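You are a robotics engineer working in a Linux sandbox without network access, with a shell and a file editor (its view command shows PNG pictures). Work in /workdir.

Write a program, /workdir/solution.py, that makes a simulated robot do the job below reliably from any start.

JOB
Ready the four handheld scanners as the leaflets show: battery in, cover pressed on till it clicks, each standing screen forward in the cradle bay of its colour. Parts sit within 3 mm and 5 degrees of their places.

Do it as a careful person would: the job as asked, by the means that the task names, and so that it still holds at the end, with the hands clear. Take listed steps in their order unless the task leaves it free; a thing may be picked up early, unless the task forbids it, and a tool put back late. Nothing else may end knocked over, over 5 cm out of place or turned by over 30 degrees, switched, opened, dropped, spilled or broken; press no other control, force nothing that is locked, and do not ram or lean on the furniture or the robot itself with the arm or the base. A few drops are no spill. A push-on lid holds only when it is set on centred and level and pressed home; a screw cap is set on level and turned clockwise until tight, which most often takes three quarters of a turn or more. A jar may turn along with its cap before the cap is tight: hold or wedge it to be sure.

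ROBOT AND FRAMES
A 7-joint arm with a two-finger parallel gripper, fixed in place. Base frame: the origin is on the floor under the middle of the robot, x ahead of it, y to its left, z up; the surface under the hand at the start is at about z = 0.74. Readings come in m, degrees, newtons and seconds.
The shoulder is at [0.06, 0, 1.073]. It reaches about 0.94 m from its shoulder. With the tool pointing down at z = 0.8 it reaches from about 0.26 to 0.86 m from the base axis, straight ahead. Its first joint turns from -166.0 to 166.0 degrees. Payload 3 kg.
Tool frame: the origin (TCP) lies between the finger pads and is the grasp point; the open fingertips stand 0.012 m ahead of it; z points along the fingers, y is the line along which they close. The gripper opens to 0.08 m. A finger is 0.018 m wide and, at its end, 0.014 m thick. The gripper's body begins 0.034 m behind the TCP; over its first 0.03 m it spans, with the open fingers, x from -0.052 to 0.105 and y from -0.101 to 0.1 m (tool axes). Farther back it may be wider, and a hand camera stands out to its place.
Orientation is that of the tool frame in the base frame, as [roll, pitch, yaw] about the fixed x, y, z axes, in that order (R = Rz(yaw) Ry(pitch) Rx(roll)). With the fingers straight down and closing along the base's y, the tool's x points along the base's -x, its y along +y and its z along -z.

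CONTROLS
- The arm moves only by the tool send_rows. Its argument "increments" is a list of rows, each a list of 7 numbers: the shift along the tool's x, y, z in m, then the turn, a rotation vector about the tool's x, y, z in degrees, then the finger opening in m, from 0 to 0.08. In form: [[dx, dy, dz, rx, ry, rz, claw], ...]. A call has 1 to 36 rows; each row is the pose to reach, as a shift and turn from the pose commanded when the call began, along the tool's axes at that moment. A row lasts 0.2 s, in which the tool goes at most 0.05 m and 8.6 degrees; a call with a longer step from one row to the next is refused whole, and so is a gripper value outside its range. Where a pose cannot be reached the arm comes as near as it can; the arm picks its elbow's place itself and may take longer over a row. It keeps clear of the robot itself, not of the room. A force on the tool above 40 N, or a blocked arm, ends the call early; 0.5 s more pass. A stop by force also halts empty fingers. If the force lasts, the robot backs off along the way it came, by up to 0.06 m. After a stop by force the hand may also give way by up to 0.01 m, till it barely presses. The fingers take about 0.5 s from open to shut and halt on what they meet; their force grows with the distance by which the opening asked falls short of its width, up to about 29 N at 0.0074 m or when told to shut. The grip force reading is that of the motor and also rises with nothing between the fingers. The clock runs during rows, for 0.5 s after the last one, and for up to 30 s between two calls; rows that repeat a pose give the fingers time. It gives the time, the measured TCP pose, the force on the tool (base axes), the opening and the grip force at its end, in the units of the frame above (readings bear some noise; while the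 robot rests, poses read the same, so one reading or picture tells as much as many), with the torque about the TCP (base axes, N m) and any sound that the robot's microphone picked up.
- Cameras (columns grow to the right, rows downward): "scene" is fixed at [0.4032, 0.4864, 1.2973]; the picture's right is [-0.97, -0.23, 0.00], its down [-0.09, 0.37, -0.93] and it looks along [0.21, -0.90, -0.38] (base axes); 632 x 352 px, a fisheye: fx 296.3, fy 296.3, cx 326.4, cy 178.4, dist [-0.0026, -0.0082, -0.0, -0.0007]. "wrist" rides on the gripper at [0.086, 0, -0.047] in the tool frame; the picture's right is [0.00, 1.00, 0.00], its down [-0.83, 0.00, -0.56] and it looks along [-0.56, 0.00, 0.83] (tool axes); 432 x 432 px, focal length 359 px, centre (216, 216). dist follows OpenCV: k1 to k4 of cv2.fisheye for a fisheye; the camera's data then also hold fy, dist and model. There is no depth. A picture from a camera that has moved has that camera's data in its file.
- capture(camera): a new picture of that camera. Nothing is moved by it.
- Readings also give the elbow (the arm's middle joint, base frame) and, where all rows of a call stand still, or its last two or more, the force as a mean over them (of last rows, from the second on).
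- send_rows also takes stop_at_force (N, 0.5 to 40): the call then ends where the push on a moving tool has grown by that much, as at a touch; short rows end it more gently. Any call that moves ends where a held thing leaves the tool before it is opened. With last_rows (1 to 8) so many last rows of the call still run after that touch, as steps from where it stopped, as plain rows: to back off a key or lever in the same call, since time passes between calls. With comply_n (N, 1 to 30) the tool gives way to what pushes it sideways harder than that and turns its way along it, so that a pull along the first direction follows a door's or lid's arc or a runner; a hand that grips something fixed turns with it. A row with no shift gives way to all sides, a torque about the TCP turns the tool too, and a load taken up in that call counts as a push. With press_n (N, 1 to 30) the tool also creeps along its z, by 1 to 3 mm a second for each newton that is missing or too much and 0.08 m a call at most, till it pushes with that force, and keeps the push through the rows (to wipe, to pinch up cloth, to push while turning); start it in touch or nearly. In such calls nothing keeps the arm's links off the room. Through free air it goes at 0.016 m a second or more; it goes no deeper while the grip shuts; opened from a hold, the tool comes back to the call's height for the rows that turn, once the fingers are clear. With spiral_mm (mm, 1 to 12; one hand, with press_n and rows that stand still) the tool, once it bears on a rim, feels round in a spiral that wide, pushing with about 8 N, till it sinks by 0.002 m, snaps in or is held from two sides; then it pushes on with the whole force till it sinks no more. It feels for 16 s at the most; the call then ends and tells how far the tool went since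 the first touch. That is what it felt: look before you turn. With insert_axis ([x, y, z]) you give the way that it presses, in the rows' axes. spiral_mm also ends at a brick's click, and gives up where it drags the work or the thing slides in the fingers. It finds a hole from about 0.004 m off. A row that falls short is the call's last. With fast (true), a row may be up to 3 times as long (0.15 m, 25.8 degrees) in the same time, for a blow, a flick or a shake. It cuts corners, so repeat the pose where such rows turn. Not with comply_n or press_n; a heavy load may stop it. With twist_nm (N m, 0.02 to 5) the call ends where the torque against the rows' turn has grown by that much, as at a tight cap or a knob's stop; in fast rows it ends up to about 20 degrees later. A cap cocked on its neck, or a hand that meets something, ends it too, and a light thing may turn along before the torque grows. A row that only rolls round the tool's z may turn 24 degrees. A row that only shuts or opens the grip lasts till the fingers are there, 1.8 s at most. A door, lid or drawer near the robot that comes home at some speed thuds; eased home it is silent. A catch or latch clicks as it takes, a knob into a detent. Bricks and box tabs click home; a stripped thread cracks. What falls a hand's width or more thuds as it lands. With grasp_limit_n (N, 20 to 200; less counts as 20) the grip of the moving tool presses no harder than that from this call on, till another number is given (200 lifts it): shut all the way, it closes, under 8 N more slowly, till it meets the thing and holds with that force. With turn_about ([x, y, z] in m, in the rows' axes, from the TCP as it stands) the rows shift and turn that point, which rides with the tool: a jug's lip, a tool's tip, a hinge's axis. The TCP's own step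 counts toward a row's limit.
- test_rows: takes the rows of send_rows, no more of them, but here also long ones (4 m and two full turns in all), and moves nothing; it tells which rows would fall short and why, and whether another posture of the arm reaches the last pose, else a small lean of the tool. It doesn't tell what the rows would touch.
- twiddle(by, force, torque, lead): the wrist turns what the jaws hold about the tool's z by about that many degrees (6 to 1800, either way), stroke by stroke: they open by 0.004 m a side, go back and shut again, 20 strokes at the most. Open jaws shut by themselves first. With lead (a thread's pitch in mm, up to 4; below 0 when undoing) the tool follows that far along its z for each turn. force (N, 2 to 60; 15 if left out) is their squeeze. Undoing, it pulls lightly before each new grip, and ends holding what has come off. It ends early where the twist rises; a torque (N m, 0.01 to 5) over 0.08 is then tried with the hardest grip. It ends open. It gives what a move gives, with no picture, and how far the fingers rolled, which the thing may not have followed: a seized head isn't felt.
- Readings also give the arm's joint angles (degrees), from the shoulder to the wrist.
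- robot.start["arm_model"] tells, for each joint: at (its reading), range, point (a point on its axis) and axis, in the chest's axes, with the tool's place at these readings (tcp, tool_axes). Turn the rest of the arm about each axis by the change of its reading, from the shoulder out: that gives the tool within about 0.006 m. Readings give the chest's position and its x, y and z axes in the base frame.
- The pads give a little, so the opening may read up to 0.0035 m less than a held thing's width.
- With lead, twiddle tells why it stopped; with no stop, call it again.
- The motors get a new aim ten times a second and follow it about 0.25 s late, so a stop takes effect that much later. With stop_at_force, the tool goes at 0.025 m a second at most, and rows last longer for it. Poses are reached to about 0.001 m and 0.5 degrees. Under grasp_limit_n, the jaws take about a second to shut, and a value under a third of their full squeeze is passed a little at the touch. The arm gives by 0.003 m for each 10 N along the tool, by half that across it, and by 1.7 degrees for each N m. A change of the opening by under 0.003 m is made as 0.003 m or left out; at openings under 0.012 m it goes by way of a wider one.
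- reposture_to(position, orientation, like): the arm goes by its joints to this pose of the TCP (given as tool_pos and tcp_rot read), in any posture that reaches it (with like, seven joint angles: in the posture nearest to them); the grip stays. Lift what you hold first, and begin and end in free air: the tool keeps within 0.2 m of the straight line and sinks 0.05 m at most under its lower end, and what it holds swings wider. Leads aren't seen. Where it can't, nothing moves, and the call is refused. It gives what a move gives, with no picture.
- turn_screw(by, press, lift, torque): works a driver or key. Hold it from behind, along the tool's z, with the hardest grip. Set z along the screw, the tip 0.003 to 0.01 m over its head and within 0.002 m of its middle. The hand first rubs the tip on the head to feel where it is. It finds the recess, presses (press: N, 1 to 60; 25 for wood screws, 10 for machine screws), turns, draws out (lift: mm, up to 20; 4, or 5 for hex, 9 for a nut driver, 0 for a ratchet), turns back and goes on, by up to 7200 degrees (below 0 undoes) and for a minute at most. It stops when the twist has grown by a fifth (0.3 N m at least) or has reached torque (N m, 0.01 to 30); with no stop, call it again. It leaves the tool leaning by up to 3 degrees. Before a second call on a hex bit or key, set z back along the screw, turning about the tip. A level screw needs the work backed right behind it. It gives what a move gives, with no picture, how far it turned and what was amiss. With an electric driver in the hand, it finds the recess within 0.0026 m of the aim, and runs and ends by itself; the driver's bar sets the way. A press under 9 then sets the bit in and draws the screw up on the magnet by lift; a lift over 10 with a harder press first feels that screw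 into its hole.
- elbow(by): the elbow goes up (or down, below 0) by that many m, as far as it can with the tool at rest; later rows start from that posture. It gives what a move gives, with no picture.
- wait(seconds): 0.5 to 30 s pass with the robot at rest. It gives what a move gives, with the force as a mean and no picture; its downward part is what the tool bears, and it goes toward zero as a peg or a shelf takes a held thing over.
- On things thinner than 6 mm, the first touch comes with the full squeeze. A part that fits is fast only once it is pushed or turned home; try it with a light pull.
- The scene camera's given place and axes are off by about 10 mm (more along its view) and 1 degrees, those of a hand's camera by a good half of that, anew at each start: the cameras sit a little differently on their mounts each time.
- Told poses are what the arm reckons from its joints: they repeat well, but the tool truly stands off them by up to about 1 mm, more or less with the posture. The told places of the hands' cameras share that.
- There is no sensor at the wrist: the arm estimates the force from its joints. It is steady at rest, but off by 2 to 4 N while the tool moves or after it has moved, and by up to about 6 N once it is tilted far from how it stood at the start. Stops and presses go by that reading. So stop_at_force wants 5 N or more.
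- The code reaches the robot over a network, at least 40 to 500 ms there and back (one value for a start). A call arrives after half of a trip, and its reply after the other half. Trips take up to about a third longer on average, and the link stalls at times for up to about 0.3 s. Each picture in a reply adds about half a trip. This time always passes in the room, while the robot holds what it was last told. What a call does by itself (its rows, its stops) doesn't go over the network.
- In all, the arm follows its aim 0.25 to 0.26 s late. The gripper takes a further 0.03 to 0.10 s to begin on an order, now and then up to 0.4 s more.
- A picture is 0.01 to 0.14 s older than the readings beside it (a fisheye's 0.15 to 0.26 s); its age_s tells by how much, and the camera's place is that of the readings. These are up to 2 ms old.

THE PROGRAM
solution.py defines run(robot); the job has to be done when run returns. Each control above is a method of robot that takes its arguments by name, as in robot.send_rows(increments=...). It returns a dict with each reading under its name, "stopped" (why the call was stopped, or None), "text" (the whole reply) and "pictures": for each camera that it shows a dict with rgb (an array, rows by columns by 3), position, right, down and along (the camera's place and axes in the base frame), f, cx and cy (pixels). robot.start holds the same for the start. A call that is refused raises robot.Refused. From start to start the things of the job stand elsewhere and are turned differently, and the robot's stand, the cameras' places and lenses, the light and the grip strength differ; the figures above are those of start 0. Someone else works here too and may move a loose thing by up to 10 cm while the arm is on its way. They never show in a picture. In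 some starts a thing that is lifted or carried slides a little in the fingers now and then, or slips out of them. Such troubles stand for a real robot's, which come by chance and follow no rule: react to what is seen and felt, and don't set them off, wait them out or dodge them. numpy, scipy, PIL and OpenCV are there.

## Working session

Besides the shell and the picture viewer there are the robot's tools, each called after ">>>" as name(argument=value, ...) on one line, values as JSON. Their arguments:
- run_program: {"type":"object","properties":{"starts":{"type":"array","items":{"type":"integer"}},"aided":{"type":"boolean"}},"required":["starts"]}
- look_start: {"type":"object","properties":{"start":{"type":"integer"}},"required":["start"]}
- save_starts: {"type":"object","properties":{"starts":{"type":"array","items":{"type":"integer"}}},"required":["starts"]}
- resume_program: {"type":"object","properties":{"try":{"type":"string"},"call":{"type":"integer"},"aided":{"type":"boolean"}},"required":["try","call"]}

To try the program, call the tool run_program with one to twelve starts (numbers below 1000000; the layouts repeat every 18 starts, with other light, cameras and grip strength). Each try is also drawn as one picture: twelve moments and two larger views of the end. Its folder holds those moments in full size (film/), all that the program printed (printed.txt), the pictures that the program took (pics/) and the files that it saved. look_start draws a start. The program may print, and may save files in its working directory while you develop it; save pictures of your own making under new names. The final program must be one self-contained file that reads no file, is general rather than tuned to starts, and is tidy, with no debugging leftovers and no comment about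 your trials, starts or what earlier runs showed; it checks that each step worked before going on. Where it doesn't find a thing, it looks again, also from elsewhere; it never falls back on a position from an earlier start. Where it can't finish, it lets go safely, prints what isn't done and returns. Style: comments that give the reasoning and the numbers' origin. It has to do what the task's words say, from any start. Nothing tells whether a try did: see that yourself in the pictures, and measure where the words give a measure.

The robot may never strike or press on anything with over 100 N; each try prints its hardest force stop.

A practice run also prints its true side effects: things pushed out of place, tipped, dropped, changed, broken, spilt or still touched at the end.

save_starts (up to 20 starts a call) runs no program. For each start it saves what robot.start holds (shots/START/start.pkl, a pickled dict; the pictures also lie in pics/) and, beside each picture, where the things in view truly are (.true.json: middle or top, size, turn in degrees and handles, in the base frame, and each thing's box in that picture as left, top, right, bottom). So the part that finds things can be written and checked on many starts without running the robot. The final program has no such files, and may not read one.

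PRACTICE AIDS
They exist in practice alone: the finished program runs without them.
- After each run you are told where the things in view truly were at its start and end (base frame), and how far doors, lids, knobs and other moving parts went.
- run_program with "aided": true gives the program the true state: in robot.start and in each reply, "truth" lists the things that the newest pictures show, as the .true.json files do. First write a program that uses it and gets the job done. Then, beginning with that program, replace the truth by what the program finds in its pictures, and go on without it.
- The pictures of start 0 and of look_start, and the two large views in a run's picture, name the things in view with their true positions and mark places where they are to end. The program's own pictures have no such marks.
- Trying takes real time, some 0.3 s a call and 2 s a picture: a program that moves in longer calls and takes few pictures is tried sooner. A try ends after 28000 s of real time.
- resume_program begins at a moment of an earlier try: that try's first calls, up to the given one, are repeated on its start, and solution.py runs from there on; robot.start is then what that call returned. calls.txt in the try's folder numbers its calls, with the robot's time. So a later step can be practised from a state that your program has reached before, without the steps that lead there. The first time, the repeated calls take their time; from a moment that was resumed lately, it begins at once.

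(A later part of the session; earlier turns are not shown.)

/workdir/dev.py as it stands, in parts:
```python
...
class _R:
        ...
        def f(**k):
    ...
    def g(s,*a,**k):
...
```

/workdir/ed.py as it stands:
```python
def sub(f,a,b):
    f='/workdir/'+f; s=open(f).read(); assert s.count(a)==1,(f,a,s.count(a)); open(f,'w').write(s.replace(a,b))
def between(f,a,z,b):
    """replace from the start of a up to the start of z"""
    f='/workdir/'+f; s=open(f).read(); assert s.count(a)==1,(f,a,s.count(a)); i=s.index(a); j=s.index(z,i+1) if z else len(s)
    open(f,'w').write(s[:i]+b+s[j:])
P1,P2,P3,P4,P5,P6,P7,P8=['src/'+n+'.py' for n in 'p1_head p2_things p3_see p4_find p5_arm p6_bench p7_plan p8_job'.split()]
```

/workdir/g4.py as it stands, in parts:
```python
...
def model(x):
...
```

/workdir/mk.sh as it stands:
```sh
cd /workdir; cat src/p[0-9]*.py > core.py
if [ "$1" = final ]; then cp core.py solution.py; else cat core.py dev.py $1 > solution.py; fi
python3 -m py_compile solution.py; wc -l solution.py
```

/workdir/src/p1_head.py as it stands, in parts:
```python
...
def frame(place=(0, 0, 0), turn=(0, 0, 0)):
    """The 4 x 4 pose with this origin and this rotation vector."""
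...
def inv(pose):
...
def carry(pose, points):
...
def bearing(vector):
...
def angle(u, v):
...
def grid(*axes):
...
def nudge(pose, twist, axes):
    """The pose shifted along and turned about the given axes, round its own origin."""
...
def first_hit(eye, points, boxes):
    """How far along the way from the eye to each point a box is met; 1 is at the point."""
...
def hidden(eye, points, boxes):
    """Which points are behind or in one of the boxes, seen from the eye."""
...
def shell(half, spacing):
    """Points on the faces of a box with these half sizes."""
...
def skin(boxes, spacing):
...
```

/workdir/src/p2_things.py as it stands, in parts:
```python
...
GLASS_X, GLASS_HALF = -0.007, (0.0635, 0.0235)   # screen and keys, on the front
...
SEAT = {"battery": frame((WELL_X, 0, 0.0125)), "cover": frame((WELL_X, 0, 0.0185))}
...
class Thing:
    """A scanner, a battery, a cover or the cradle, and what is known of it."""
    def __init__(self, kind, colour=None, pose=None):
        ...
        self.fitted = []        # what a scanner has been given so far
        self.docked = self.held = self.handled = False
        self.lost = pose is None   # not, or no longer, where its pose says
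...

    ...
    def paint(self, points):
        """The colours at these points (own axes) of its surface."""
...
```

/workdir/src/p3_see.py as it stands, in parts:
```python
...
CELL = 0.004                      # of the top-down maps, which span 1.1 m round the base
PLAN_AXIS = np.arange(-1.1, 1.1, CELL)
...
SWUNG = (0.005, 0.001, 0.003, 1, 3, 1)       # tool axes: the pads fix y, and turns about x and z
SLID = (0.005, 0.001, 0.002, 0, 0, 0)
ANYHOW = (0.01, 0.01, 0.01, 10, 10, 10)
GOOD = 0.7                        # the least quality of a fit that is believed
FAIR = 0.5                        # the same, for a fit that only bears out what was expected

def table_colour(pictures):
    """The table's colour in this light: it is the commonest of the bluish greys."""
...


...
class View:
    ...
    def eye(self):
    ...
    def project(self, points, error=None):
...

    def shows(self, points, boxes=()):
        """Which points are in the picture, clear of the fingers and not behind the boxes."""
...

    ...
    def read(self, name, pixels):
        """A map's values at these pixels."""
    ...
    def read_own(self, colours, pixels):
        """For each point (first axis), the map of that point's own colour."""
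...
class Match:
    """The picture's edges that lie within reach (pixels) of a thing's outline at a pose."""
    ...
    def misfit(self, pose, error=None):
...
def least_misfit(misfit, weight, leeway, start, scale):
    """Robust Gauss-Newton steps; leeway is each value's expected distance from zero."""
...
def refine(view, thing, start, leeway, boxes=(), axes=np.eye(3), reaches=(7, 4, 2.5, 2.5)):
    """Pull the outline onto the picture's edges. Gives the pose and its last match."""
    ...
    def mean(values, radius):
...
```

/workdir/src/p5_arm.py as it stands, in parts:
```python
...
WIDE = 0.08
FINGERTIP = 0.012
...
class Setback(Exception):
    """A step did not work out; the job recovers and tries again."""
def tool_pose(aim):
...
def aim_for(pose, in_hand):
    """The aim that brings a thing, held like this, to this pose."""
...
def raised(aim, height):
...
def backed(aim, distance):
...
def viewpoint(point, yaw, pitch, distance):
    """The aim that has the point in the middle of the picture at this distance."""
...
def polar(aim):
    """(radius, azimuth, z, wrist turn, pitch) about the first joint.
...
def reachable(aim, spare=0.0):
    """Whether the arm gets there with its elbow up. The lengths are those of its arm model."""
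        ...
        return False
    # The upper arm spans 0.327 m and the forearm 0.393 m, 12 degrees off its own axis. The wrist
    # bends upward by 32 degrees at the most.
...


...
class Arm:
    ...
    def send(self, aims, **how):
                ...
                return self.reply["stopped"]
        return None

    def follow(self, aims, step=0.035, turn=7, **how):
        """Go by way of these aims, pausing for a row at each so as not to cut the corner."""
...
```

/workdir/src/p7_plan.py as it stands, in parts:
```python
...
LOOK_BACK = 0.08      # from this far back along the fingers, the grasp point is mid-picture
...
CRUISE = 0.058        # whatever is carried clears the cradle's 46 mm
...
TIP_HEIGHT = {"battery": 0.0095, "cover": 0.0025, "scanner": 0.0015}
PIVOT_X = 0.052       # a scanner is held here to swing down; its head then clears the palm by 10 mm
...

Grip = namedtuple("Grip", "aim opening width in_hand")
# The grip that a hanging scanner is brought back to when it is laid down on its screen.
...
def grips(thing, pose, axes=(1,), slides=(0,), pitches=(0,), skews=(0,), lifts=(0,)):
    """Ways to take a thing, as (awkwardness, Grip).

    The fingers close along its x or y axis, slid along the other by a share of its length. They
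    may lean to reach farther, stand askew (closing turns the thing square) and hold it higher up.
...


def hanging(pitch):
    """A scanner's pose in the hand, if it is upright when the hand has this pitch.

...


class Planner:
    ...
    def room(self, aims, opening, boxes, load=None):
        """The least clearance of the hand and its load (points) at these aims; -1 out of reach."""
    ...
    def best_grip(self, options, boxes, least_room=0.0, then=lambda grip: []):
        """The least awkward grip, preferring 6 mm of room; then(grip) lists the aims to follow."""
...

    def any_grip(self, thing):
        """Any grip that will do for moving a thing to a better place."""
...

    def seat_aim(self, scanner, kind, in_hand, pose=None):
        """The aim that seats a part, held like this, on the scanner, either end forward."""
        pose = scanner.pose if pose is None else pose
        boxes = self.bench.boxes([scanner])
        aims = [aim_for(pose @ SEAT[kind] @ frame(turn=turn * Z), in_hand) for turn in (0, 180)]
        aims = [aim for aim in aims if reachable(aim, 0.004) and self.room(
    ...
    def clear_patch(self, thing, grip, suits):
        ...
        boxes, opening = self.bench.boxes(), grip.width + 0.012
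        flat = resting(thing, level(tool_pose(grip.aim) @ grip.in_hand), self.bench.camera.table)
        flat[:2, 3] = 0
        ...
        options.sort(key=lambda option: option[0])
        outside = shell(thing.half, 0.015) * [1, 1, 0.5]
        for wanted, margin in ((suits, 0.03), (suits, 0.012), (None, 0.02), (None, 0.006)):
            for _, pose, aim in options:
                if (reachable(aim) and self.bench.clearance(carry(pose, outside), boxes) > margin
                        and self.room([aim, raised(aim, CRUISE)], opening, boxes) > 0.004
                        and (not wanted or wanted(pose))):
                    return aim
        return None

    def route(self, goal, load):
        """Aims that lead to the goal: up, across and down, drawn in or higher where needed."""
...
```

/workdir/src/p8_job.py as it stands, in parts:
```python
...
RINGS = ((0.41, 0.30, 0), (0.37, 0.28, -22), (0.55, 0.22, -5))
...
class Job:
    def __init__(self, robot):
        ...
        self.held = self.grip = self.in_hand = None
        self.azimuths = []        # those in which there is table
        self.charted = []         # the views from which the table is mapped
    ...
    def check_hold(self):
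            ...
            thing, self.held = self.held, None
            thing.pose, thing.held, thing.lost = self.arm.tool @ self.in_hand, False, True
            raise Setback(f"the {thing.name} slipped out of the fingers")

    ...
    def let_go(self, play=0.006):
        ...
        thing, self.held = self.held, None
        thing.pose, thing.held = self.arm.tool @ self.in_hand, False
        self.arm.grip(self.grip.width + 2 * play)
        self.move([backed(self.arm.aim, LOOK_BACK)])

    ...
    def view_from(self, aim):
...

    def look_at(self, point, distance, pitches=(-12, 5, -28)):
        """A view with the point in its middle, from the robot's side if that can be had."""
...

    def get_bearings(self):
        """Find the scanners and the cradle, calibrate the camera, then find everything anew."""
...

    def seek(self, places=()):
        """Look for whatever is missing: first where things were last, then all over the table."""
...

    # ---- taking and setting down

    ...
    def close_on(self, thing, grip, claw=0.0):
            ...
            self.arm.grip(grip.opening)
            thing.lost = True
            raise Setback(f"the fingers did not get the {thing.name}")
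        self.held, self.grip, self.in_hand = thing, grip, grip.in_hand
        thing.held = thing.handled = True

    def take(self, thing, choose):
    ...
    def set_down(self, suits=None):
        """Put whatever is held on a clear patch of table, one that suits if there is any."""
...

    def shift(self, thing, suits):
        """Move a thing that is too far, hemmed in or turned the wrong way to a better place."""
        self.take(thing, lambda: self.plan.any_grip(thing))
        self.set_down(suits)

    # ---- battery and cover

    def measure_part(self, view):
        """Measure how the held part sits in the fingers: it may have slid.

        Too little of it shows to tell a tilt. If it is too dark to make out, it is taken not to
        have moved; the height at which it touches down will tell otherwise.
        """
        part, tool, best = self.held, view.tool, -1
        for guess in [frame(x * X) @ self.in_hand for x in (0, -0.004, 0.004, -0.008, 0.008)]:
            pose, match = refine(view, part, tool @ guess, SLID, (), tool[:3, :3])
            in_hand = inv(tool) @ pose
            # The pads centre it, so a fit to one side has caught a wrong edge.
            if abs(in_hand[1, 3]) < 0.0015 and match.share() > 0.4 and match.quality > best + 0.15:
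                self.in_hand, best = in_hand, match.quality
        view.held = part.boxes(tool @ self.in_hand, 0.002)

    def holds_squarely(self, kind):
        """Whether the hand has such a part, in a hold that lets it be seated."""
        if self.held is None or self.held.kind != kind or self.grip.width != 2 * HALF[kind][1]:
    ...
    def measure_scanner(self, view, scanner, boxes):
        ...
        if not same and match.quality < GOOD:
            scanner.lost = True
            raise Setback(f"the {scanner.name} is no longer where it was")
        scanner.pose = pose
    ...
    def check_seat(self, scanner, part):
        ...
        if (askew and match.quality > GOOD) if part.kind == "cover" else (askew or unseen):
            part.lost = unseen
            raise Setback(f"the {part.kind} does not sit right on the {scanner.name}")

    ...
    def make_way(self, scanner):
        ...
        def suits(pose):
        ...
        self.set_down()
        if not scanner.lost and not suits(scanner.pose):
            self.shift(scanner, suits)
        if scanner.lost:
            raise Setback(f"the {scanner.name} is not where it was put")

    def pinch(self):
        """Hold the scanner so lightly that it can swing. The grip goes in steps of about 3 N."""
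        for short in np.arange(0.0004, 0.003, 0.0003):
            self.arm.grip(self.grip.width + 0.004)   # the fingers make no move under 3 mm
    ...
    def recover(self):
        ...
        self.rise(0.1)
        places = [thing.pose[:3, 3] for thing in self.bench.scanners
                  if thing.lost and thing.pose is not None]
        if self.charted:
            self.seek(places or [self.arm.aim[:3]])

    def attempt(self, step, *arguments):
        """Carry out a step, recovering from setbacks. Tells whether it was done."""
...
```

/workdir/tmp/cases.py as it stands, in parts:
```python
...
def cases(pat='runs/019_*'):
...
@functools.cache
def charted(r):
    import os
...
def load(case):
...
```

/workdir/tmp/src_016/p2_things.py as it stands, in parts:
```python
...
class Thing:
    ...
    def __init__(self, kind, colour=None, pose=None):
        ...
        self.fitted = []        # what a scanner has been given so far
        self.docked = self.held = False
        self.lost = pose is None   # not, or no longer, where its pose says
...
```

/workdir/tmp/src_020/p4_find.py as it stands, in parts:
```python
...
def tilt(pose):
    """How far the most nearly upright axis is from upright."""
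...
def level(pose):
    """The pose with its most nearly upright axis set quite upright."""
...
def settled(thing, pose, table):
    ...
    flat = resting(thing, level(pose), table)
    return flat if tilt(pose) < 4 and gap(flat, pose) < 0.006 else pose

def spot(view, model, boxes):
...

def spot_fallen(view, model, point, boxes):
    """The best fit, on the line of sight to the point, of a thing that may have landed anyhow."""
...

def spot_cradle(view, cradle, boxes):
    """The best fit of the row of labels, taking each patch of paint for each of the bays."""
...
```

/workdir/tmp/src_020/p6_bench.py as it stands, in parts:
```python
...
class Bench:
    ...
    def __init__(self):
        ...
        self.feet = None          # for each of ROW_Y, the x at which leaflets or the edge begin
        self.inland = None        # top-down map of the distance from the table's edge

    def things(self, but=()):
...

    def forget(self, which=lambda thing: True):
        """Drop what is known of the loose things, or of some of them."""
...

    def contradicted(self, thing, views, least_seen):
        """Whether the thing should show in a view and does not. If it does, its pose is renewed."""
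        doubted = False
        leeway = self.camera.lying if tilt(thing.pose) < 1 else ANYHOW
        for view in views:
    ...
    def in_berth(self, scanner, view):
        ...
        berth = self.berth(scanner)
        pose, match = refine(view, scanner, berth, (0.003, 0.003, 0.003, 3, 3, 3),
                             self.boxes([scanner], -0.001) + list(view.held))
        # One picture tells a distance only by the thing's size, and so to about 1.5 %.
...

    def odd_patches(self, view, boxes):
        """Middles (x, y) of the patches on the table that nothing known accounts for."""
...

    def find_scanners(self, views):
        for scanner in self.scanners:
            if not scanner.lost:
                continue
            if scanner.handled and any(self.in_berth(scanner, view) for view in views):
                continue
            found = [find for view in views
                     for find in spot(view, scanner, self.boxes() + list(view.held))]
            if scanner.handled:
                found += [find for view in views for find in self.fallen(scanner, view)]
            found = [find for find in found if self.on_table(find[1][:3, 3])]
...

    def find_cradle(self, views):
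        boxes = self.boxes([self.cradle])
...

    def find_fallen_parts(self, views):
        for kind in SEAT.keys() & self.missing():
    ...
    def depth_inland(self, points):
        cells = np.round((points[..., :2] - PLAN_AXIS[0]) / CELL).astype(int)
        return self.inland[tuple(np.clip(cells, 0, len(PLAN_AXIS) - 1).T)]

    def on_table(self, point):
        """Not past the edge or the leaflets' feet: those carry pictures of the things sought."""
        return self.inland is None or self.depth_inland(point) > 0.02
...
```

View /workdir/tmp/a.png

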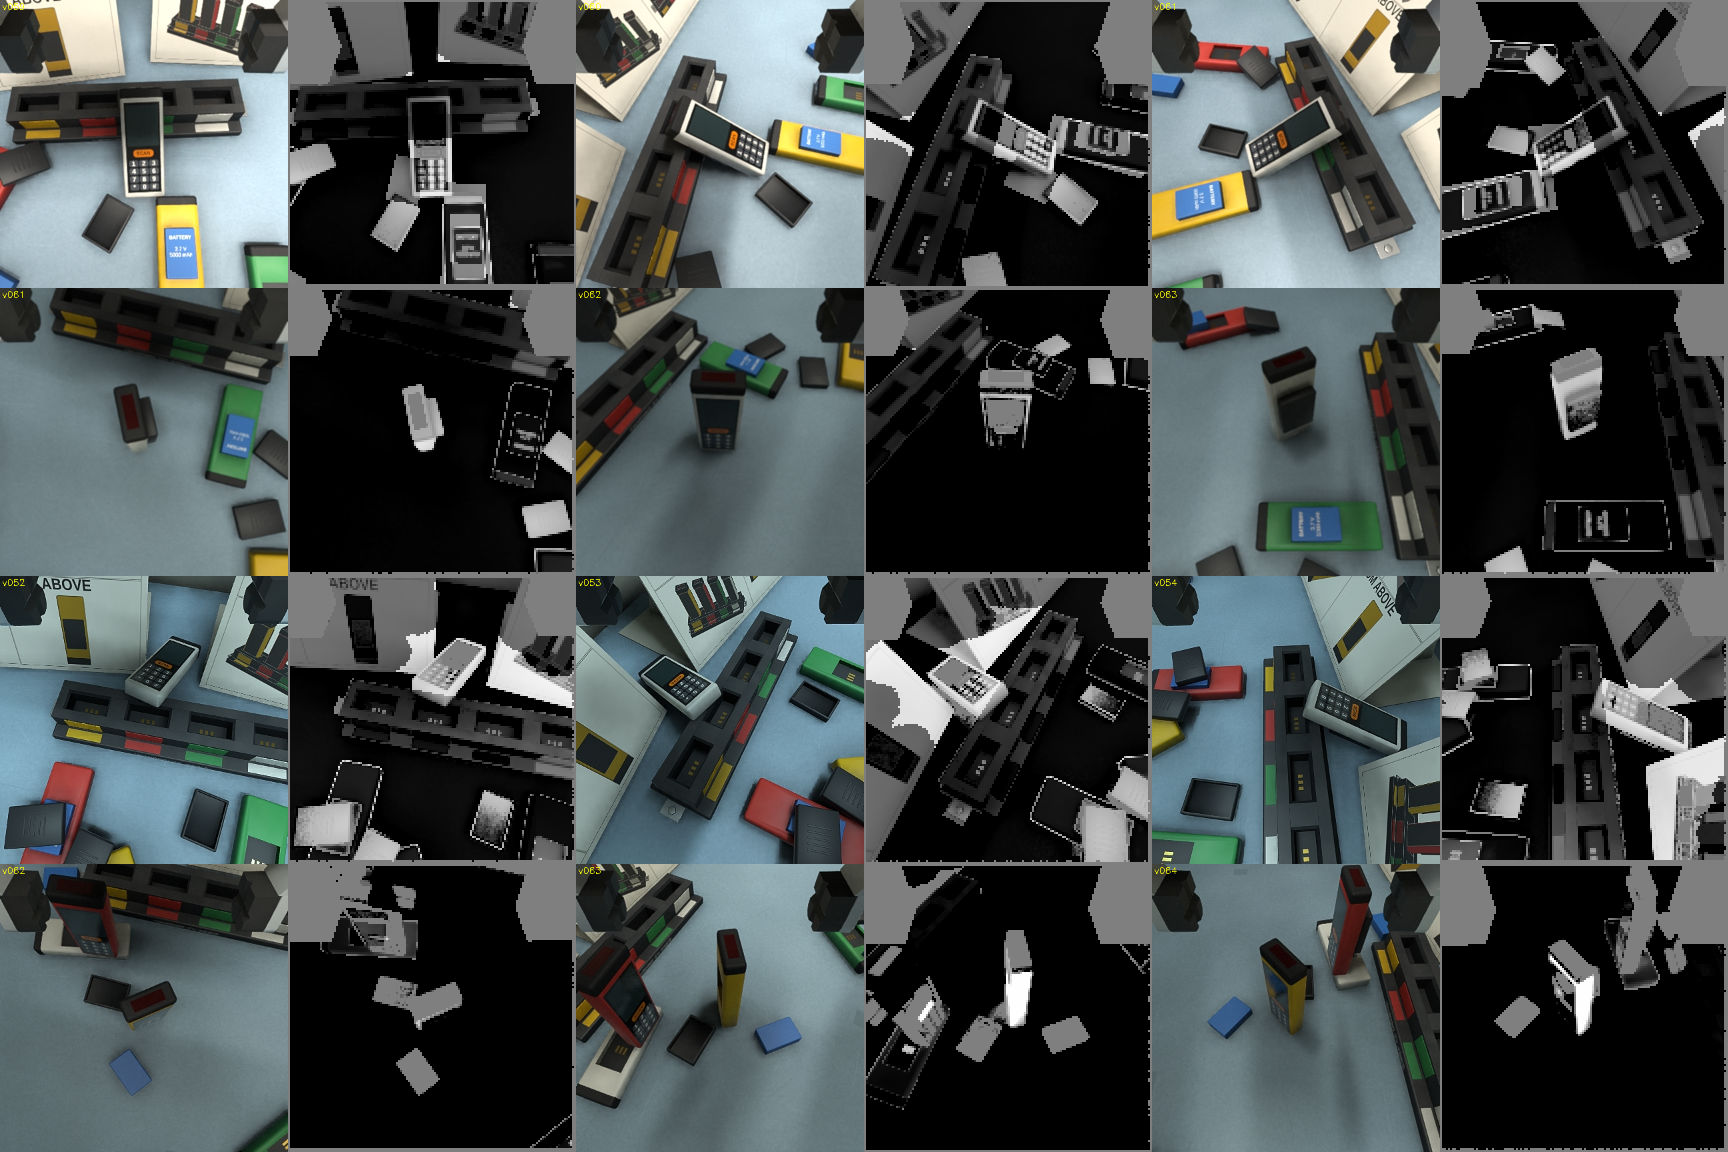

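```bash
cd /workdir; git mv 2>/dev/null; cat > src/p6c_hunt.py <<'EOF'
# ------------------------------------------------------------------------------- fallen things

STRIDE = 3            # every third pixel is about 3 mm on the table, in the views used here


class Hunt:
    """The search for a dropped thing, which may lie any way up and on top of others.

    A pose scores by how much better its colours explain the views than the known things do.
    """

    def __init__(self, bench, model, views):
        self.bench, self.model, self.views = bench, model, views
        self.floor = np.full_like(bench.inland, bench.camera.table)
        tops = skin(bench.boxes(grow=-0.002), 0.003)
        np.maximum.at(self.floor, cells_of(tops), tops[:, 2])
        boxes, spacing = model.boxes(np.eye(4)), model.half[0] / 4
        self.points = skin(boxes, spacing)
        self.normals = np.concatenate([np.trunc(1.001 * shell(half, spacing) / half)
                                       for _, half in boxes])
        self.colours, self.paint = np.unique(model.paint(self.points), return_inverse=True)
        self.sheets = [self.compare(view) for view in views]

    def compare(self, view):
        """For each pixel: the gain from taking it for each colour, and the depth of what is known."""
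        bench = self.bench
        rows, columns = (range(0, size, STRIDE) for size in view.rgb.shape[:2])
        pixels = grid(rows, columns)[:, ::-1]
        ends = view.on_plane(pixels, bench.camera.table)
        colours = np.where(bench.depth_inland(ends) > 0.008, "table", "any").astype("U6")
        for thing in bench.things():
            share = first_hit(view.eye, ends, thing.boxes())
            hit = share < 1
            ends[hit] = view.eye + share[hit, None] * (ends[hit] - view.eye)
            colours[hit] = thing.paint(carry(inv(thing.pose), ends[hit]))
        known = np.clip(view.read_own(colours, pixels), 0, 1)
        gains = [np.clip(view.read(colour, pixels), 0, 1) - known for colour in self.colours]
        depth = np.linalg.norm(ends - view.eye, axis=1) * view.shows(ends)
        # A border of zero depth hides whatever falls outside the picture.
        return np.pad(np.reshape([*gains, depth], (-1, len(rows), len(columns))),
                      ((0, 0), (1, 1), (1, 1)))

    def gains(self, points, paint):
        """For each view, the gain from these points having these colours; none where hidden."""
        for view, sheet in zip(self.views, self.sheets):
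            cells = np.round(view.project(points) / STRIDE + 1).astype(int)
            column, row = np.moveaxis(np.clip(cells, 0, np.array(sheet.shape[:0:-1]) - 1), -1, 0)
            shows = np.linalg.norm(points - view.eye, axis=-1) < sheet[-1, row, column] + 0.004
            yield shows * sheet[paint, row, column]

    def score(self, turns, places):
        """Score these poses, after raising or lowering each till it rests on what is below."""
        points = (turns @ self.points.T).transpose(0, 2, 1) + places[:, None]
        rise = (self.floor[cells_of(points)] - points[..., 2]).max(1)
        places[:, 2] += rise
        total = 0
        for view, gain in zip(self.views, self.gains(points + rise[:, None, None] * Z, self.paint)):
            sight = np.einsum("nji,nj->ni", turns, view.eye - places)
            facing = np.maximum(sight @ self.normals.T, 0) / np.linalg.norm(sight, axis=1)[:, None]
            total = total + (facing * gain).sum(1)
        return total

    def guesses(self, point):
        """The best poses near the point: random ones, of which the best few are varied in turn."""
        random = np.random.default_rng(len(self.bench.traces))
        # A thing skids up to 0.15 m from where it falls. It can only be where all views have it.
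        spots = point + random.uniform((-0.2, -0.2, 0), (0.2, 0.2, 0.1), (100000, 3))
        spots = spots[self.bench.on_table(spots)]
        support = sum(gain.max(0) for gain in self.gains(spots, np.c_[:len(self.colours)]))
        spots = spots[np.argsort(-support)[:2000]]
        places = spots + random.normal(0, self.model.half[0] / 4, spots.shape)
        # Half of them start level, as that is how most things land.
        level_turns = Rotation.create_group("O")[random.integers(24, size=len(spots))]
        spin = random.normal(size=spots.shape) * 180
        spin[::2, :2] = 0
        turns = Rotation.from_rotvec(spin, degrees=True) * level_turns
        for spread in np.geomspace(1, 0.1, 12):
            matrices = turns.as_matrix()
            order = np.argsort(-self.score(matrices, places))
            # Only one of each rough place and attitude goes on, or all would end up alike.
            upward = matrices[:, 2] if self.model.kind == "scanner" else np.abs(matrices[:, 2])
            niches = np.round(np.c_[places[:, :2] / 0.05, 0.8 * upward])[order]
            best = order[np.sort(np.unique(niches, axis=0, return_index=True)[1])[:20]]
            poses = [frame(places[k], turns[k].as_rotvec(degrees=True)) for k in best]
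            parents = np.repeat(best, 60)
            steps = random.normal(size=(len(parents), 6)) * random.random((len(parents), 1))
            steps[::60] = 0
            places = places[parents] + steps[:, :3] * spread * 0.018
            turns = Rotation.from_rotvec(steps[:, 3:] * spread * 30, degrees=True) * turns[parents]
        return poses

    def fit(self, start):
        """Pull the outline onto the edges of all views at once. Gives (merit, pose)."""
        twist, axes, boxes = np.zeros(6), np.eye(3), self.bench.boxes(grow=-0.001)
        for reach in (7, 7, 4, 2.5, 2.5):
            pose = nudge(start, twist, axes)
            matches = [Match(view, self.model, pose, reach, boxes) for view in self.views]
            twist = least_misfit(
                lambda t: np.concatenate([m.misfit(nudge(start, t, axes)) for m in matches]),
                np.concatenate([m.weight for m in matches]), ANYHOW, twist, reach / 4)
        # A fit that shows in less than one and a half views is marked down.
        merit = sum(m.quality * m.seen for m in matches) / max(sum(m.seen for m in matches), 1.5)
        return merit, settled(self.model, pose, self.bench.camera.table)
EOF
cat > tmp/e.py <<'EOF'
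exec(open('/workdir/ed.py').read())
sub(P3,'''    def shows(self, points, boxes=()):''','''    def on_plane(self, pixels, height):
        """Where the pixels' lines of sight meet a level plane; nearly level ones are cut short."""
        rays = np.c_[(pixels - self.centre) / self.focal, np.ones(len(pixels))]
        rays = rays @ (self.told @ self.camera.error)[:3, :3].T
        return self.eye + rays * (height - self.eye[2]) / np.minimum(rays[:, 2:], -0.2)

    def shows(self, points, boxes=()):''')
sub(P3,'''def table_colour(pictures):''','''def cells_of(points):
    """The indices of these points in a top-down map."""
    cells = np.round((points[..., :2] - PLAN_AXIS[0]) / CELL).astype(int)
    return tuple(np.moveaxis(np.clip(cells, 0, len(PLAN_AXIS) - 1), -1, 0))


def table_colour(pictures):''')
between(P6,'''        cells = np.round((points[..., :2] - PLAN_AXIS[0]) / CELL).astype(int)''','''
    def on_table''','''        return self.inland[cells_of(points)]
''')
sub(P6,'''        self.inland = None ''','''        self.traces = []          # (name, place) of the things that went missing
        self.inland = None ''')
EOF
python3 tmp/e.py; ls src; cat > tmp/hunt.py <<'EOF'
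__name__='x'; exec(open('/workdir/tmp/cases.py').read())
cs=cases(); sel=[int(a) for a in sys.argv[2:]] or [i for i,c in enumerate(cs) if sys.argv[1] in c[1]]
ok=0;n=0
for i in sel:
    views,b,m,ts=load(cs[i])
    if not ts: continue
    t0=time.time(); h=Hunt(b,m,views); cand=h.guesses(np.r_[cs[i][3][:2],b.camera.table]); t1=time.time()
    def near(p): return min(ts,key=lambda t:np.linalg.norm(p[:3,3]-t['centre']))
    def e2(p):
        t=near(p); a=angle(p[:3,2],Z); dt=a-t['tilt']
        if m.kind!='scanner': dt=min(dt,180-a-t['tilt'],key=abs)
        return np.linalg.norm(p[:3,3]-t['centre'])*1000,dt
    def err(p): return '%4.1f mm %4.0f deg'%e2(p)
    def right(p): d,a=e2(p); return d<5 and abs(a)<6
    fits=sorted([(*h.fit(p),k,p) for k,p in enumerate(cand)],key=lambda f:-f[0]); f=fits[0]
    wrong=max([g[0] for g in fits if not right(g[1])],default=0); n+=1; ok+=right(f[1])
    if not right(f[1]) or f[0]<0.75 or wrong>0.6 or min(g[2] for g in fits if right(g[1]))>7:
        print('%2d %s tilt %3d'%(i,m.name[:7],near(f[1])['tilt']),'merit %.2f rank'%f[0],sorted(g[2] for g in fits if right(g[1])),err(f[3]),'->',err(f[1]),'wrong %.2f'%wrong,'%.0f+%.0fs'%(t1-t0,time.time()-t1),flush=True)
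print(ok,'of',n)
EOF
(python3 tmp/hunt.py cover > tmp/h1.txt &  (python3 tmp/hunt.py scanner; python3 tmp/hunt.py battery) > tmp/h2.txt; wait); cat tmp/h1.txt tmp/h2.txt
```

```text
p1_head.py
p2_things.py
p3_see.py
p4_find.py
p5_arm.py
p6_bench.py
p6c_hunt.py
p7_plan.py
p8_job.py
 3 cover tilt   0 merit 0.93 rank [0, 1, 2]  7.0 mm    6 deg ->  2.1 mm    0 deg wrong 0.89 1+1s
 8 cover tilt 180 merit 1.00 rank [0, 1, 2, 3, 4, 5, 10, 11, 12, 13, 15, 16]  6.3 mm   -7 deg ->  1.4 mm    0 deg wrong 0.85 1+1s
25 cover tilt  33 merit 0.10 rank [] 258.6 mm    9 deg -> 254.9 mm   -6 deg wrong 0.10 2+1s
26 cover tilt   0 merit 0.92 rank [0, 1, 3, 4, 5, 7, 8, 11]  9.2 mm   46 deg ->  1.8 mm    1 deg wrong 0.81 1+1s
29 cover tilt  14 merit 0.72 rank [0, 1, 3, 6]  5.3 mm   39 deg ->  1.5 mm   -0 deg wrong 0.46 1+1s
35 cover tilt 180 merit 0.95 rank [0, 1, 2, 3, 4, 5, 6]  6.3 mm   -0 deg ->  1.7 mm   -0 deg wrong 0.92 1+1s
44 cover tilt 180 merit 1.00 rank [0, 1, 2, 7, 8]  5.3 mm   -4 deg ->  2.5 mm    0 deg wrong 0.91 1+1s
47 cover tilt   0 merit 0.99 rank [0, 1, 2, 3, 4, 5, 6, 7, 13, 14, 15]  4.7 mm    5 deg ->  1.5 mm    0 deg wrong 0.95 2+1s
51 cover tilt   0 merit 1.00 rank [0, 1, 2, 3, 4, 5, 6, 7, 8, 9, 10, 13, 15, 16]  6.6 mm   12 deg ->  1.5 mm    0 deg wrong 0.88 1+1s
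57 cover tilt   0 merit 0.81 rank [0, 1, 3, 6, 8, 9, 11, 12] 10.9 mm   47 deg ->  1.7 mm    0 deg wrong 0.72 1+1s
60 cover tilt   0 merit 0.95 rank [0, 1, 2, 4, 5, 8, 9]  5.4 mm   43 deg ->  2.2 mm    1 deg wrong 0.70 2+1s
62 cover tilt 180 merit 0.47 rank [] 213.7 mm  -37 deg -> 212.7 mm  -61 deg wrong 0.47 2+1s
68 cover tilt  22 merit 0.94 rank [0, 1, 2, 7, 8, 9, 10, 13, 17, 19]  9.1 mm   17 deg ->  1.8 mm    0 deg wrong 0.60 1+1s
30 of 32
10 red sca tilt  90 merit 0.73 rank [0, 1, 2, 3]  2.2 mm   -4 deg ->  0.4 mm    0 deg wrong 0.26 2+1s
11 yellow  tilt 180 merit 0.59 rank [] 22.1 mm   -8 deg -> 11.1 mm   -1 deg wrong 0.59 1+1s
16 green s tilt  90 merit 0.67 rank [0, 1]  3.5 mm    0 deg ->  1.3 mm   -0 deg wrong 0.00 1+1s
40 white s tilt 148 merit 0.51 rank [] 16.7 mm   17 deg -> 15.5 mm   -0 deg wrong 0.51 2+1s
46 yellow  tilt  90 merit 0.56 rank [0, 1]  8.2 mm    3 deg ->  1.9 mm   -0 deg wrong 0.29 1+1s
52 white s tilt  90 merit 0.52 rank []  7.3 mm   -6 deg ->  6.8 mm   -1 deg wrong 0.52 1+1s
53 green s tilt   0 merit 0.69 rank [16]  3.3 mm    1 deg ->  1.4 mm    0 deg wrong 0.55 1+1s
59 red sca tilt  90 merit 0.67 rank [0, 1, 2, 3]  4.9 mm    2 deg ->  0.5 mm    0 deg wrong 0.34 1+1s
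64 white s tilt 160 merit 0.21 rank [] 137.6 mm -144 deg -> 132.6 mm -136 deg wrong 0.21 1+2s
71 white s tilt 162 merit 0.63 rank [] 18.0 mm   12 deg -> 11.2 mm   -1 deg wrong 0.63 1+1s
13 of 18
 2 battery tilt   0 merit 0.79 rank [0, 1, 6]  5.8 mm   25 deg ->  1.6 mm    1 deg wrong 0.63 2+1s
 6 battery tilt 180 merit 0.89 rank [0, 1, 4, 5] 13.9 mm  -38 deg ->  1.1 mm    0 deg wrong 0.71 1+1s
 7 battery tilt   0 merit 0.86 rank [0, 1, 2]  9.9 mm   43 deg ->  1.2 mm    1 deg wrong 0.61 1+1s
18 battery tilt 180 merit 1.00 rank [0, 1, 3, 5] 19.1 mm  -41 deg ->  1.8 mm   -0 deg wrong 0.78 2+1s
19 battery tilt   0 merit 0.73 rank [0, 1, 2] 11.5 mm   51 deg ->  2.2 mm    1 deg wrong 0.32 2+1s
30 battery tilt 180 merit 0.98 rank [0, 1, 2, 3] 15.9 mm  -40 deg ->  2.3 mm   -7 deg wrong 0.98 1+1s
36 battery tilt 180 merit 0.92 rank [0, 1, 2, 3, 4, 7, 8, 10] 13.8 mm  -54 deg ->  2.1 mm    0 deg wrong 0.63 2+1s
37 battery tilt 180 merit 0.95 rank [0, 1, 2, 3, 6, 7, 8, 10, 12, 13, 15] 14.7 mm  -52 deg ->  1.7 mm   -6 deg wrong 0.95 1+1s
41 battery tilt   0 merit 0.97 rank [0, 1] 13.2 mm   52 deg ->  2.7 mm    6 deg wrong 0.97 1+1s
42 battery tilt 177 merit 0.94 rank [0, 3, 4, 7, 8, 10, 11, 17, 18]  8.3 mm    0 deg ->  1.8 mm    3 deg wrong 0.89 1+1s
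48 battery tilt   0 merit 0.79 rank [0, 1, 4]  3.4 mm    4 deg ->  1.4 mm    1 deg wrong 0.62 1+1s
49 battery tilt 180 merit 0.88 rank [0, 2, 4, 7, 8, 11, 12] 11.5 mm   -0 deg ->  1.7 mm   -0 deg wrong 0.83 1+1s
55 battery tilt 180 merit 0.90 rank [0, 2, 3] 17.9 mm  -39 deg ->  1.2 mm   -0 deg wrong 0.75 1+1s
56 battery tilt 180 merit 0.99 rank [0, 1, 2, 4, 7, 10]  1.8 mm   -1 deg ->  1.0 mm   -0 deg wrong 0.76 1+1s
18 of 21
```

```bash
cd /workdir; cat > tmp/e.py <<'EOF'
exec(open('/workdir/ed.py').read())
H='src/p6c_hunt.py'
between(H,'''        self.normals = np.concatenate([np.trunc''','''        self.colours, self.paint''','''        self.normals = np.concatenate([tile_normals(half, spacing) for _, half in boxes])
''')
sub(H,'''class Hunt:''','''def tile_normals(half, spacing):
    """For each point of a box's shell, the normal of its tile, as long as the tile is large."""
    side = np.trunc(1.001 * shell(half, spacing) / half)
    size = 2 * half / (2 * half // spacing + 1) * (1 - np.abs(side) / 2)
    return side * size.prod(1, keepdims=True) / size


class Hunt:''')
open('/workdir/'+H,'a').write('''
    def best(self, point):
        """The best fit near the point, as (merit, pose)."""
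        fits = sorted((self.fit(pose) for pose in self.guesses(point)), key=lambda fit: -fit[0])
        # Lengthwise edges hold a fit even where it is shifted along them.
        fits += [self.fit(pose @ frame(step * X)) for _, pose in fits[:3] for step in (-0.01, 0.01)]
        return max(fits, key=lambda fit: fit[0])


''')
sub(P4,"tilt(pose) < 4 and gap","tilt(pose) < 8 and gap")
EOF
python3 tmp/e.py; cat > tmp/hunt.py <<'EOF'
__name__='x'; exec(open('/workdir/tmp/cases.py').read())
cs=cases(); sel=[int(a) for a in sys.argv[2:]] or [i for i,c in enumerate(cs) if sys.argv[1] in c[1]]
ok=0;n=0
for i in sel:
    views,b,m,ts=load(cs[i])
    if not ts: continue
    def near(p): return min(ts,key=lambda t:np.linalg.norm(p[:3,3]-t['centre']))
    def e2(p):
        t=near(p); a=angle(p[:3,2],Z); dt=a-t['tilt']
        if m.kind!='scanner': dt=min(dt,180-a-t['tilt'],key=abs)
        return np.linalg.norm(p[:3,3]-t['centre'])*1000,dt
    def err(p): return '%4.1f mm %4.0f deg'%e2(p)
    def right(p): d,a=e2(p); return d<5 and abs(a)<7
    t0=time.time(); h=Hunt(b,m,views); fs=[]
    for k in range(2):
        b.traces=[0]*k; f=h.best(np.r_[cs[i][3][:2],b.camera.table]); fs.append(f); n+=1; ok+=right(f[1])
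    if any(not right(f[1]) or f[0]<0.7 for f in fs):
        print('%2d %s tilt %3d'%(i,m.name[:7],ts[0]['tilt']),*['| %.2f %s'%(f[0],err(f[1])) for f in fs],'%.0fs'%(time.time()-t0),flush=True)
print(ok,'of',n)
EOF
(python3 tmp/hunt.py cover > tmp/h1.txt &  (python3 tmp/hunt.py scanner; python3 tmp/hunt.py battery) > tmp/h2.txt; wait); cat tmp/h1.txt tmp/h2.txt
```

```text
25 cover tilt  33 | 0.23 227.0 mm   35 deg | 0.25 224.7 mm   20 deg 4s
62 of 64
16 green s tilt  90 | 0.68  1.3 mm   -0 deg | 0.67  1.3 mm   -0 deg 3s
40 white s tilt 148 | 0.65 11.1 mm   -0 deg | 0.66 11.0 mm   -0 deg 7s
46 yellow  tilt  90 | 0.60  1.8 mm   -0 deg | 0.56  1.9 mm   -0 deg 5s
53 green s tilt   0 | 0.70  1.4 mm    0 deg | 0.55  1.8 mm  177 deg 6s
59 red sca tilt  90 | 0.67  0.5 mm    0 deg | 0.67  0.5 mm    0 deg 5s
64 white s tilt 160 | 0.28 138.6 mm -160 deg | 0.27 139.6 mm   13 deg 6s
71 white s tilt 162 | 0.89  1.0 mm   -1 deg | 0.64 11.1 mm   -1 deg 5s
30 of 36
19 battery tilt   0 | 0.73  2.2 mm    1 deg | 0.60  6.2 mm   31 deg 5s
41 of 42
```

```bash
cd /workdir; cat > tmp/e.py <<'EOF'
exec(open('/workdir/ed.py').read())
H='src/p6c_hunt.py'
between(H,'''        # Lengthwise edges hold a fit''','''        return max(fits''','''        # Many edges still fit where a thing is shifted along itself, turned over or end for end.
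        changes = (frame(0.01 * X), frame(-0.01 * X), frame(turn=180 * X),
                   frame(2 * GLASS_X * X, 180 * Z))
        fits += [self.fit(pose @ change) for (_, pose), change in product(fits[:3], changes)]
''')
between(P4,'def spot_fallen','def spot_cradle','''def upturned(view, part):
    """Whether a close view shows the underside of a part that lies flat."""
    axes = [np.arange(-half, half, 0.0005) for half in part.half[:2]]
    points = carry(level(part.pose), grid(*axes, [0])) + part.half[2] * Z
    face = np.log(view.read("rgb", view.project(points)) + 3).reshape(len(axes[0]), -1, 3)
    if part.kind == "battery":
        # The white print on top has 0.7 to 1.1 more log(red / blue); the underside is plain.
        redness = (face[..., 0] - face[..., 2])[10:-10, 10:-10]
        return np.percentile(redness, 95) - np.median(redness) < 0.35
    # A cover's rim is about 1 brighter than the hollow 3 mm farther in; on top it is 0.25 at most.
    sides = [np.rot90(face.mean(2), k)[14:-14] for k in range(4)]
    return np.mean([np.median(side[:, 3] - side[:, 9]) for side in sides]) > 0.45


''')
sub(P3,'''SLID = (0.005, 0.001, 0.002, 0, 0, 0)
''','''PROPPED = (0.003, 0.003, 0.003, 3, 3, 3)
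''')
between(P6,'''    def forget(self''','''    def contradicted''','''    def lose(self, thing):
        thing.lost = True
        self.traces.append((thing.name, thing.pose[:3, 3]))
        self.parts = [part for part in self.parts if not part.lost]

    def forget(self, which=lambda thing: True):
        """Drop what is known of the loose things, or of some of them."""
        for thing in self.things([self.cradle]):
            if not thing.docked and which(thing):
                self.lose(thing)

''')
sub(P6,"< 1 else ANYHOW","< 1 else PROPPED")
sub(P6,'''berth, (0.003, 0.003, 0.003, 3, 3, 3),
''','''berth, PROPPED,
''')
between(P6,'''    def odd_patches''','''    def find_cradle''','''    def find_scanners(self, views):
        for scanner in self.scanners:
            if scanner.lost:
                found = [find for view in views
                         for find in spot(view, scanner, self.boxes() + list(view.held))
                         if self.on_table(find[1][:3, 3])]
                if found:
                    scanner.pose, scanner.lost = max(found, key=lambda find: find[0])[1], False

''')
between(P6,'''    def find_fallen_parts''','''    def chart''','''    def find_fallen(self, point, views):
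        """Find what is missing near the point, however it lies."""
        self.forget(lambda thing: self.contradicted(thing, views, 0.75))
        for scanner in self.scanners:
            if scanner.lost and not any(self.in_berth(scanner, view) for view in views):
                merit, pose = Hunt(self, scanner, views).best(point)
                if merit > FAIR:
                    scanner.pose, scanner.lost = pose, False
        for kind in SEAT:
            if kind in self.missing():
                merit, pose = Hunt(self, Thing(kind), views).best(point)
                if merit > 0.6:           # a plain box fits by chance with up to 0.55
                    self.parts.append(Thing(kind, pose=pose))

    def absorb(self, views, target=None):
        """Bring everything up to date with these views. A part of the target is enough to judge."""
        self.forget(lambda thing: self.contradicted(thing, views, 0.4 if thing is target else 0.75))
        self.find_scanners(views)
        self.find_parts(views)
        if target in self.parts and abs(target.pose[2, 2]) > 0.99:
            if upturned(views[-1], target) != (target.pose[2, 2] < 0):
                target.pose = target.pose @ frame(turn=180 * X)

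''')
sub(P2,"self.docked = self.held = self.handled = False","self.docked = self.held = False")
sub(P8,"thing.held = thing.handled = True","thing.held = True")

# ---- planner
sub(P7,'''Grip = namedtuple("Grip", "aim opening width in_hand")''','''# Roll is by how much the hand's pitch is to change before the thing is set down again.
Grip = namedtuple("Grip", "aim opening width in_hand roll", defaults=[0])''')
between(P7,'''    The fingers close along its x or y axis''','''def hanging''','''    The fingers close along one of its axes, slid along the other level one by a share of its
    length. They may lean to reach farther, stand askew (closing turns the thing square) and hold
    it higher up.
    """
    up = np.abs(pose[2, :3]).argmax()
    for axis, side in product(axes, (-1, 1)):
        width, slope = 2 * thing.half[axis], abs(pose[2, axis])
        if slope > 0.5 or width > 0.07:
            continue
        yaw, other = bearing(side * pose[:3, axis]) - 90, 3 - axis - up
        along = pose[:3, other] * np.clip(thing.half[other] - 0.012, 0, PIVOT_X)
        # The tips end as far below its top as when it lies flat, and reach its lower side too.
        tips = thing.half[up] - 2 * thing.half[2] + TIP_HEIGHT[thing.kind] - slope * width / 2
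        for slide, pitch, lift in product(slides, pitches, lifts):
            lean = np.radians(abs(pitch))
            high = tips + lift + FINGERTIP * np.cos(lean) + 0.009 * np.sin(lean)
            aim = np.array([*(pose[:3, 3] + slide * along + high * Z), yaw, pitch])
            in_hand = inv(tool_pose(aim)) @ pose
            for skew, play in product(skews, (0.007, 0.0025)):
                opening = width / np.cos(np.radians(skew)) + 0.0003 * abs(skew) + 2 * play
                cost = (abs(pitch) / 15 + abs(skew) / 6 + abs(slide) + (axis != 1) / 2 + lift * 100
                        + slope * 8)
                yield cost, Grip(aim + [0, 0, 0, skew, 0], min(opening, WIDE), width, in_hand)


def landing(grip):
    """The pose of a gripped thing, level and the way up that it is to be set down."""
    return level(tool_pose(grip.aim + [0, 0, 0, 0, grip.roll]) @ grip.in_hand)


''')
between(P7,'''    def any_grip(self''','''    def seat_aim''','''    def roll_grip(self, thing, pose):
        """For a thing that lies the wrong way up: a grip for giving it a quarter turn.

        The hand takes it by its near end, leaning forward, and sets it down leaning 90 degrees
        farther back. That stands it on its far end, or lays a standing part on its underside.
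        """
        scanner = thing.kind == "scanner"
        if pose[2, 2] > 0.5 or tilt(pose) > 8 or scanner and pose[2, 0] > 0.5:
            return None
        axis = 1 if abs(pose[2, 1]) < 0.5 else 2 if scanner else 0
        slides = (-1, 1) if abs(pose[2, 2]) > 0.5 or scanner else (0,)
        options = []
        for _, grip in grips(thing, pose, [axis], slides, (20, 30, 40)):
            grip = grip._replace(roll=-90)
            after = landing(grip)
            if (after[2, 0] if scanner else after[2, 2] + 1) > 0.5 and grip.in_hand[0, 3] < 0.01:
                options.append((-grip.aim[4] / 15, grip))     # the less it ends leaning, the better
        return self.best_grip(options, self.bench.boxes())

    def any_grip(self, thing):
        """Any grip that will do for moving a thing to a better place, or turning it over."""
        lifts = {"battery": (-0.006, 0), "cover": (0,), "scanner": (-0.003, 0.003, 0.009)}
        options = grips(thing, thing.pose, (0, 1, 2), (0, -0.5, 0.5, -0.95, 0.95),
                        (0, -10, 10, -18, 18, -26, -33, -40), (0, -10, 10, -20, 20),
                        lifts[thing.kind])
        # A standing scanner is best taken as it hangs after the swing: screen to the camera.
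        options = [(cost + 2 * (grip.in_hand[0, 2] > 0.7), grip) for cost, grip in options]
        return self.roll_grip(thing, thing.pose) or self.best_grip(options, self.bench.boxes())

''')
sub(P7,'''        pose = scanner.pose if pose is None else pose
        boxes = self.bench.boxes([scanner])
        aims = [aim_for(pose @ SEAT''','''        pose, boxes = scanner.pose, self.bench.boxes([scanner])
        if angle(pose[:3, 2], Z) > 3:
            return None
        aims = [aim_for(pose @ SEAT''')
sub(P7,"def seat_aim(self, scanner, kind, in_hand, pose=None):","def seat_aim(self, scanner, kind, in_hand):")
sub(P7,"level(tool_pose(grip.aim) @ grip.in_hand), self","landing(grip), self")
between(P7,'''        outside = shell(thing.half''','''        return None

    def route''','''        outside = shell(thing.half, 0.015)
        outside = outside[carry(flat, outside)[:, 2] > flat[2, 3]]
        for wanted, margin in ((suits, 0.03), (suits, 0.012), (None, 0.02), (None, 0.006)):
            for _, pose, aim in options:
                way = [aim, raised(aim, CRUISE), backed(aim, LOOK_BACK)]
                if (reachable(aim) and self.bench.clearance(carry(pose, outside), boxes) > margin
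                        and self.room(way, opening, boxes) > 0.004
                        and (not wanted or wanted(pose) or self.roll_grip(thing, pose))):
                    return aim
''')
sub(P5,'''    # The upper arm spans 0.327''','''    if abs(pitch) > 45 and abs(turn) > 50:    # leaning so far, the hand keeps to the arm's plane
        return False
    # The upper arm spans 0.327''')

# ---- job
sub(P8,'''            thing.pose, thing.held, thing.lost = self.arm.tool @ self.in_hand, False, True
''','''            thing.pose, thing.held = self.arm.tool @ self.in_hand, False
            self.bench.lose(thing)
''')
sub(P8,'''            thing.lost = True
            raise Setback(f"the fingers did not''','''            self.bench.lose(thing)
            raise Setback(f"the fingers did not''')
sub(P8,'''            scanner.lost = True
            raise Setback(f"the {scanner.name} is no longer''','''            self.bench.lose(scanner)
            raise Setback(f"the {scanner.name} is no longer''')
sub(P8,'''            scanner.lost = True
            raise Setback(f"the {scanner.name} does not stand''','''            bench.lose(scanner)
            raise Setback(f"the {scanner.name} does not stand''')
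sub(P8,'''            part.lost = unseen
''','''            if unseen:
                self.bench.lose(part)
''')
between(P8,'''    def look_at(self''','''    def get_bearings''','''    def look_at(self, point, distance, pitches=(-12, 5, -28), turns=(0, 40, -40, 90, 180)):
        """A view with the point in its middle, by the first wrist turn and pitch that will do."""
        azimuth = polar(np.r_[point, 0, 0])[1]
        for turn, pitch in product(turns, pitches):
            aim = viewpoint(point, azimuth + turn, pitch, distance)
            if self.plan.room([aim], WIDE, self.bench.boxes(), self.load()) > 0.01:
                return self.view_from(aim)
        raise Setback("there is no place to look from")

''')
between(P8,'''    def seek(self''','''    # ---- taking''','''    def inspect(self, place):
        """Look from four sides at where something went missing."""
        point, views = np.r_[place[:2], self.camera.table], []
        self.rise(0.24)           # a scanner may have landed upright, and 0.15 m tall
        for turn in (-75, 0, 75, 170):
            with suppress(Setback):
                views.append(self.look_at(point + 0.02 * Z, 0.36, (-8, 5, -25), [turn]))
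        if views:
            self.bench.find_fallen(point, views)
            self.bench.absorb(views)

    def seek(self):
        """Look for whatever is missing: first where things were last, then all over the table."""
        bench = self.bench
        for name, place in bench.traces[:-4:-1]:
            if name in bench.missing():
                self.inspect(place)
        for ring in (RINGS[1], RINGS[0], RINGS[2]):
            if bench.missing():
                views = self.ring(*ring)
                self.charted += views
                bench.chart(self.charted)
                bench.absorb(views)

''')
between(P8,'''    def shift(self''','''    # ---- battery''','''    def shift(self, thing, suits):
        """Move a thing that is too far, hemmed in or the wrong way up till it lies better."""
        for _ in range(4):
            self.take(thing, lambda: self.plan.any_grip(thing))
            self.set_down(suits)
            if thing.lost:
                raise Setback(f"the {thing.name} is not where it was put")
            if thing.pose[2, 2] > 0.5 or suits(thing.pose):
                return

''')
between(P8,'''        if not scanner.lost and not suits(scanner.pose):''','''    def pinch''','''        if scanner.lost:
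            raise Setback(f"the {scanner.name} is no longer where it was")
        if not suits(scanner.pose):
            self.shift(scanner, suits)

''')
between(P8,'''        places = [thing.pose''','''    def attempt''','''        if self.charted:
            self.seek()

''')
between(P8,'''        part, tool, best = self.held, view.tool, -1''','''        view.held = part.boxes''','''        part, tool, best = self.held, view.tool, -1
        # The pads centre it, though up to 2 mm beside the told TCP. The batteries, which come
        # first, show by how much; a black cover's sides are often lost in shadow.
        self.in_hand = frame((self.aside - self.in_hand[1, 3]) * Y) @ self.in_hand
        leeway = (0.002, 0.002 * (part.kind == "battery"), 0.002, 0, 0, 0)
        for guess in [frame(x * X) @ self.in_hand for x in (0, -0.004, 0.004, -0.008, 0.008)]:
            pose, match = refine(view, part, tool @ guess, leeway, (), tool[:3, :3])
            in_hand = inv(tool) @ pose
            if abs(in_hand[1, 3]) < 0.003 and match.share() > 0.4 and match.quality > best + 0.15:
                self.in_hand, self.aside, best = in_hand, in_hand[1, 3], match.quality
''')
sub(P8,'''        self.azimuths = [] ''','''        self.aside = 0.0          # where the pads meet, along the tool's y
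        self.azimuths = [] ''')
EOF
python3 tmp/e.py; sh mk.sh; (python3 tmp/hunt.py scanner); grep -n "ANYHOW\|SLID\|handled\|\.lost = " src/*.py
```

```text
2019 solution.py
16 green s tilt  90 | 0.68  1.3 mm   -0 deg | 0.67  1.3 mm   -0 deg 4s
46 yellow  tilt  90 | 0.60  1.8 mm   -0 deg | 0.56  1.9 mm   -0 deg 4s
53 green s tilt   0 | 0.70  1.4 mm    0 deg | 0.69  1.4 mm    0 deg 5s
59 red sca tilt  90 | 0.67  0.5 mm    0 deg | 0.67  0.5 mm    0 deg 5s
64 white s tilt 160 | 0.29 138.4 mm -160 deg | 0.28 138.5 mm -160 deg 5s
34 of 36
src/p2_things.py:92:        self.lost = pose is None   # not, or no longer, where its pose says
src/p3_see.py:11:ANYHOW = (0.01, 0.01, 0.01, 10, 10, 10)
src/p6_bench.py:46:        thing.lost = True
src/p6_bench.py:81:            scanner.pose, scanner.lost = berth, False
src/p6_bench.py:91:                    scanner.pose, scanner.lost = max(found, key=lambda find: find[0])[1], False
src/p6_bench.py:100:            self.cradle.lost = False
src/p6_bench.py:121:                    scanner.pose, scanner.lost = pose, False
src/p6c_hunt.py:106:                np.concatenate([m.weight for m in matches]), ANYHOW, twist, reach / 4)
src/p8_job.py:163:                                      ANYHOW, others)
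```

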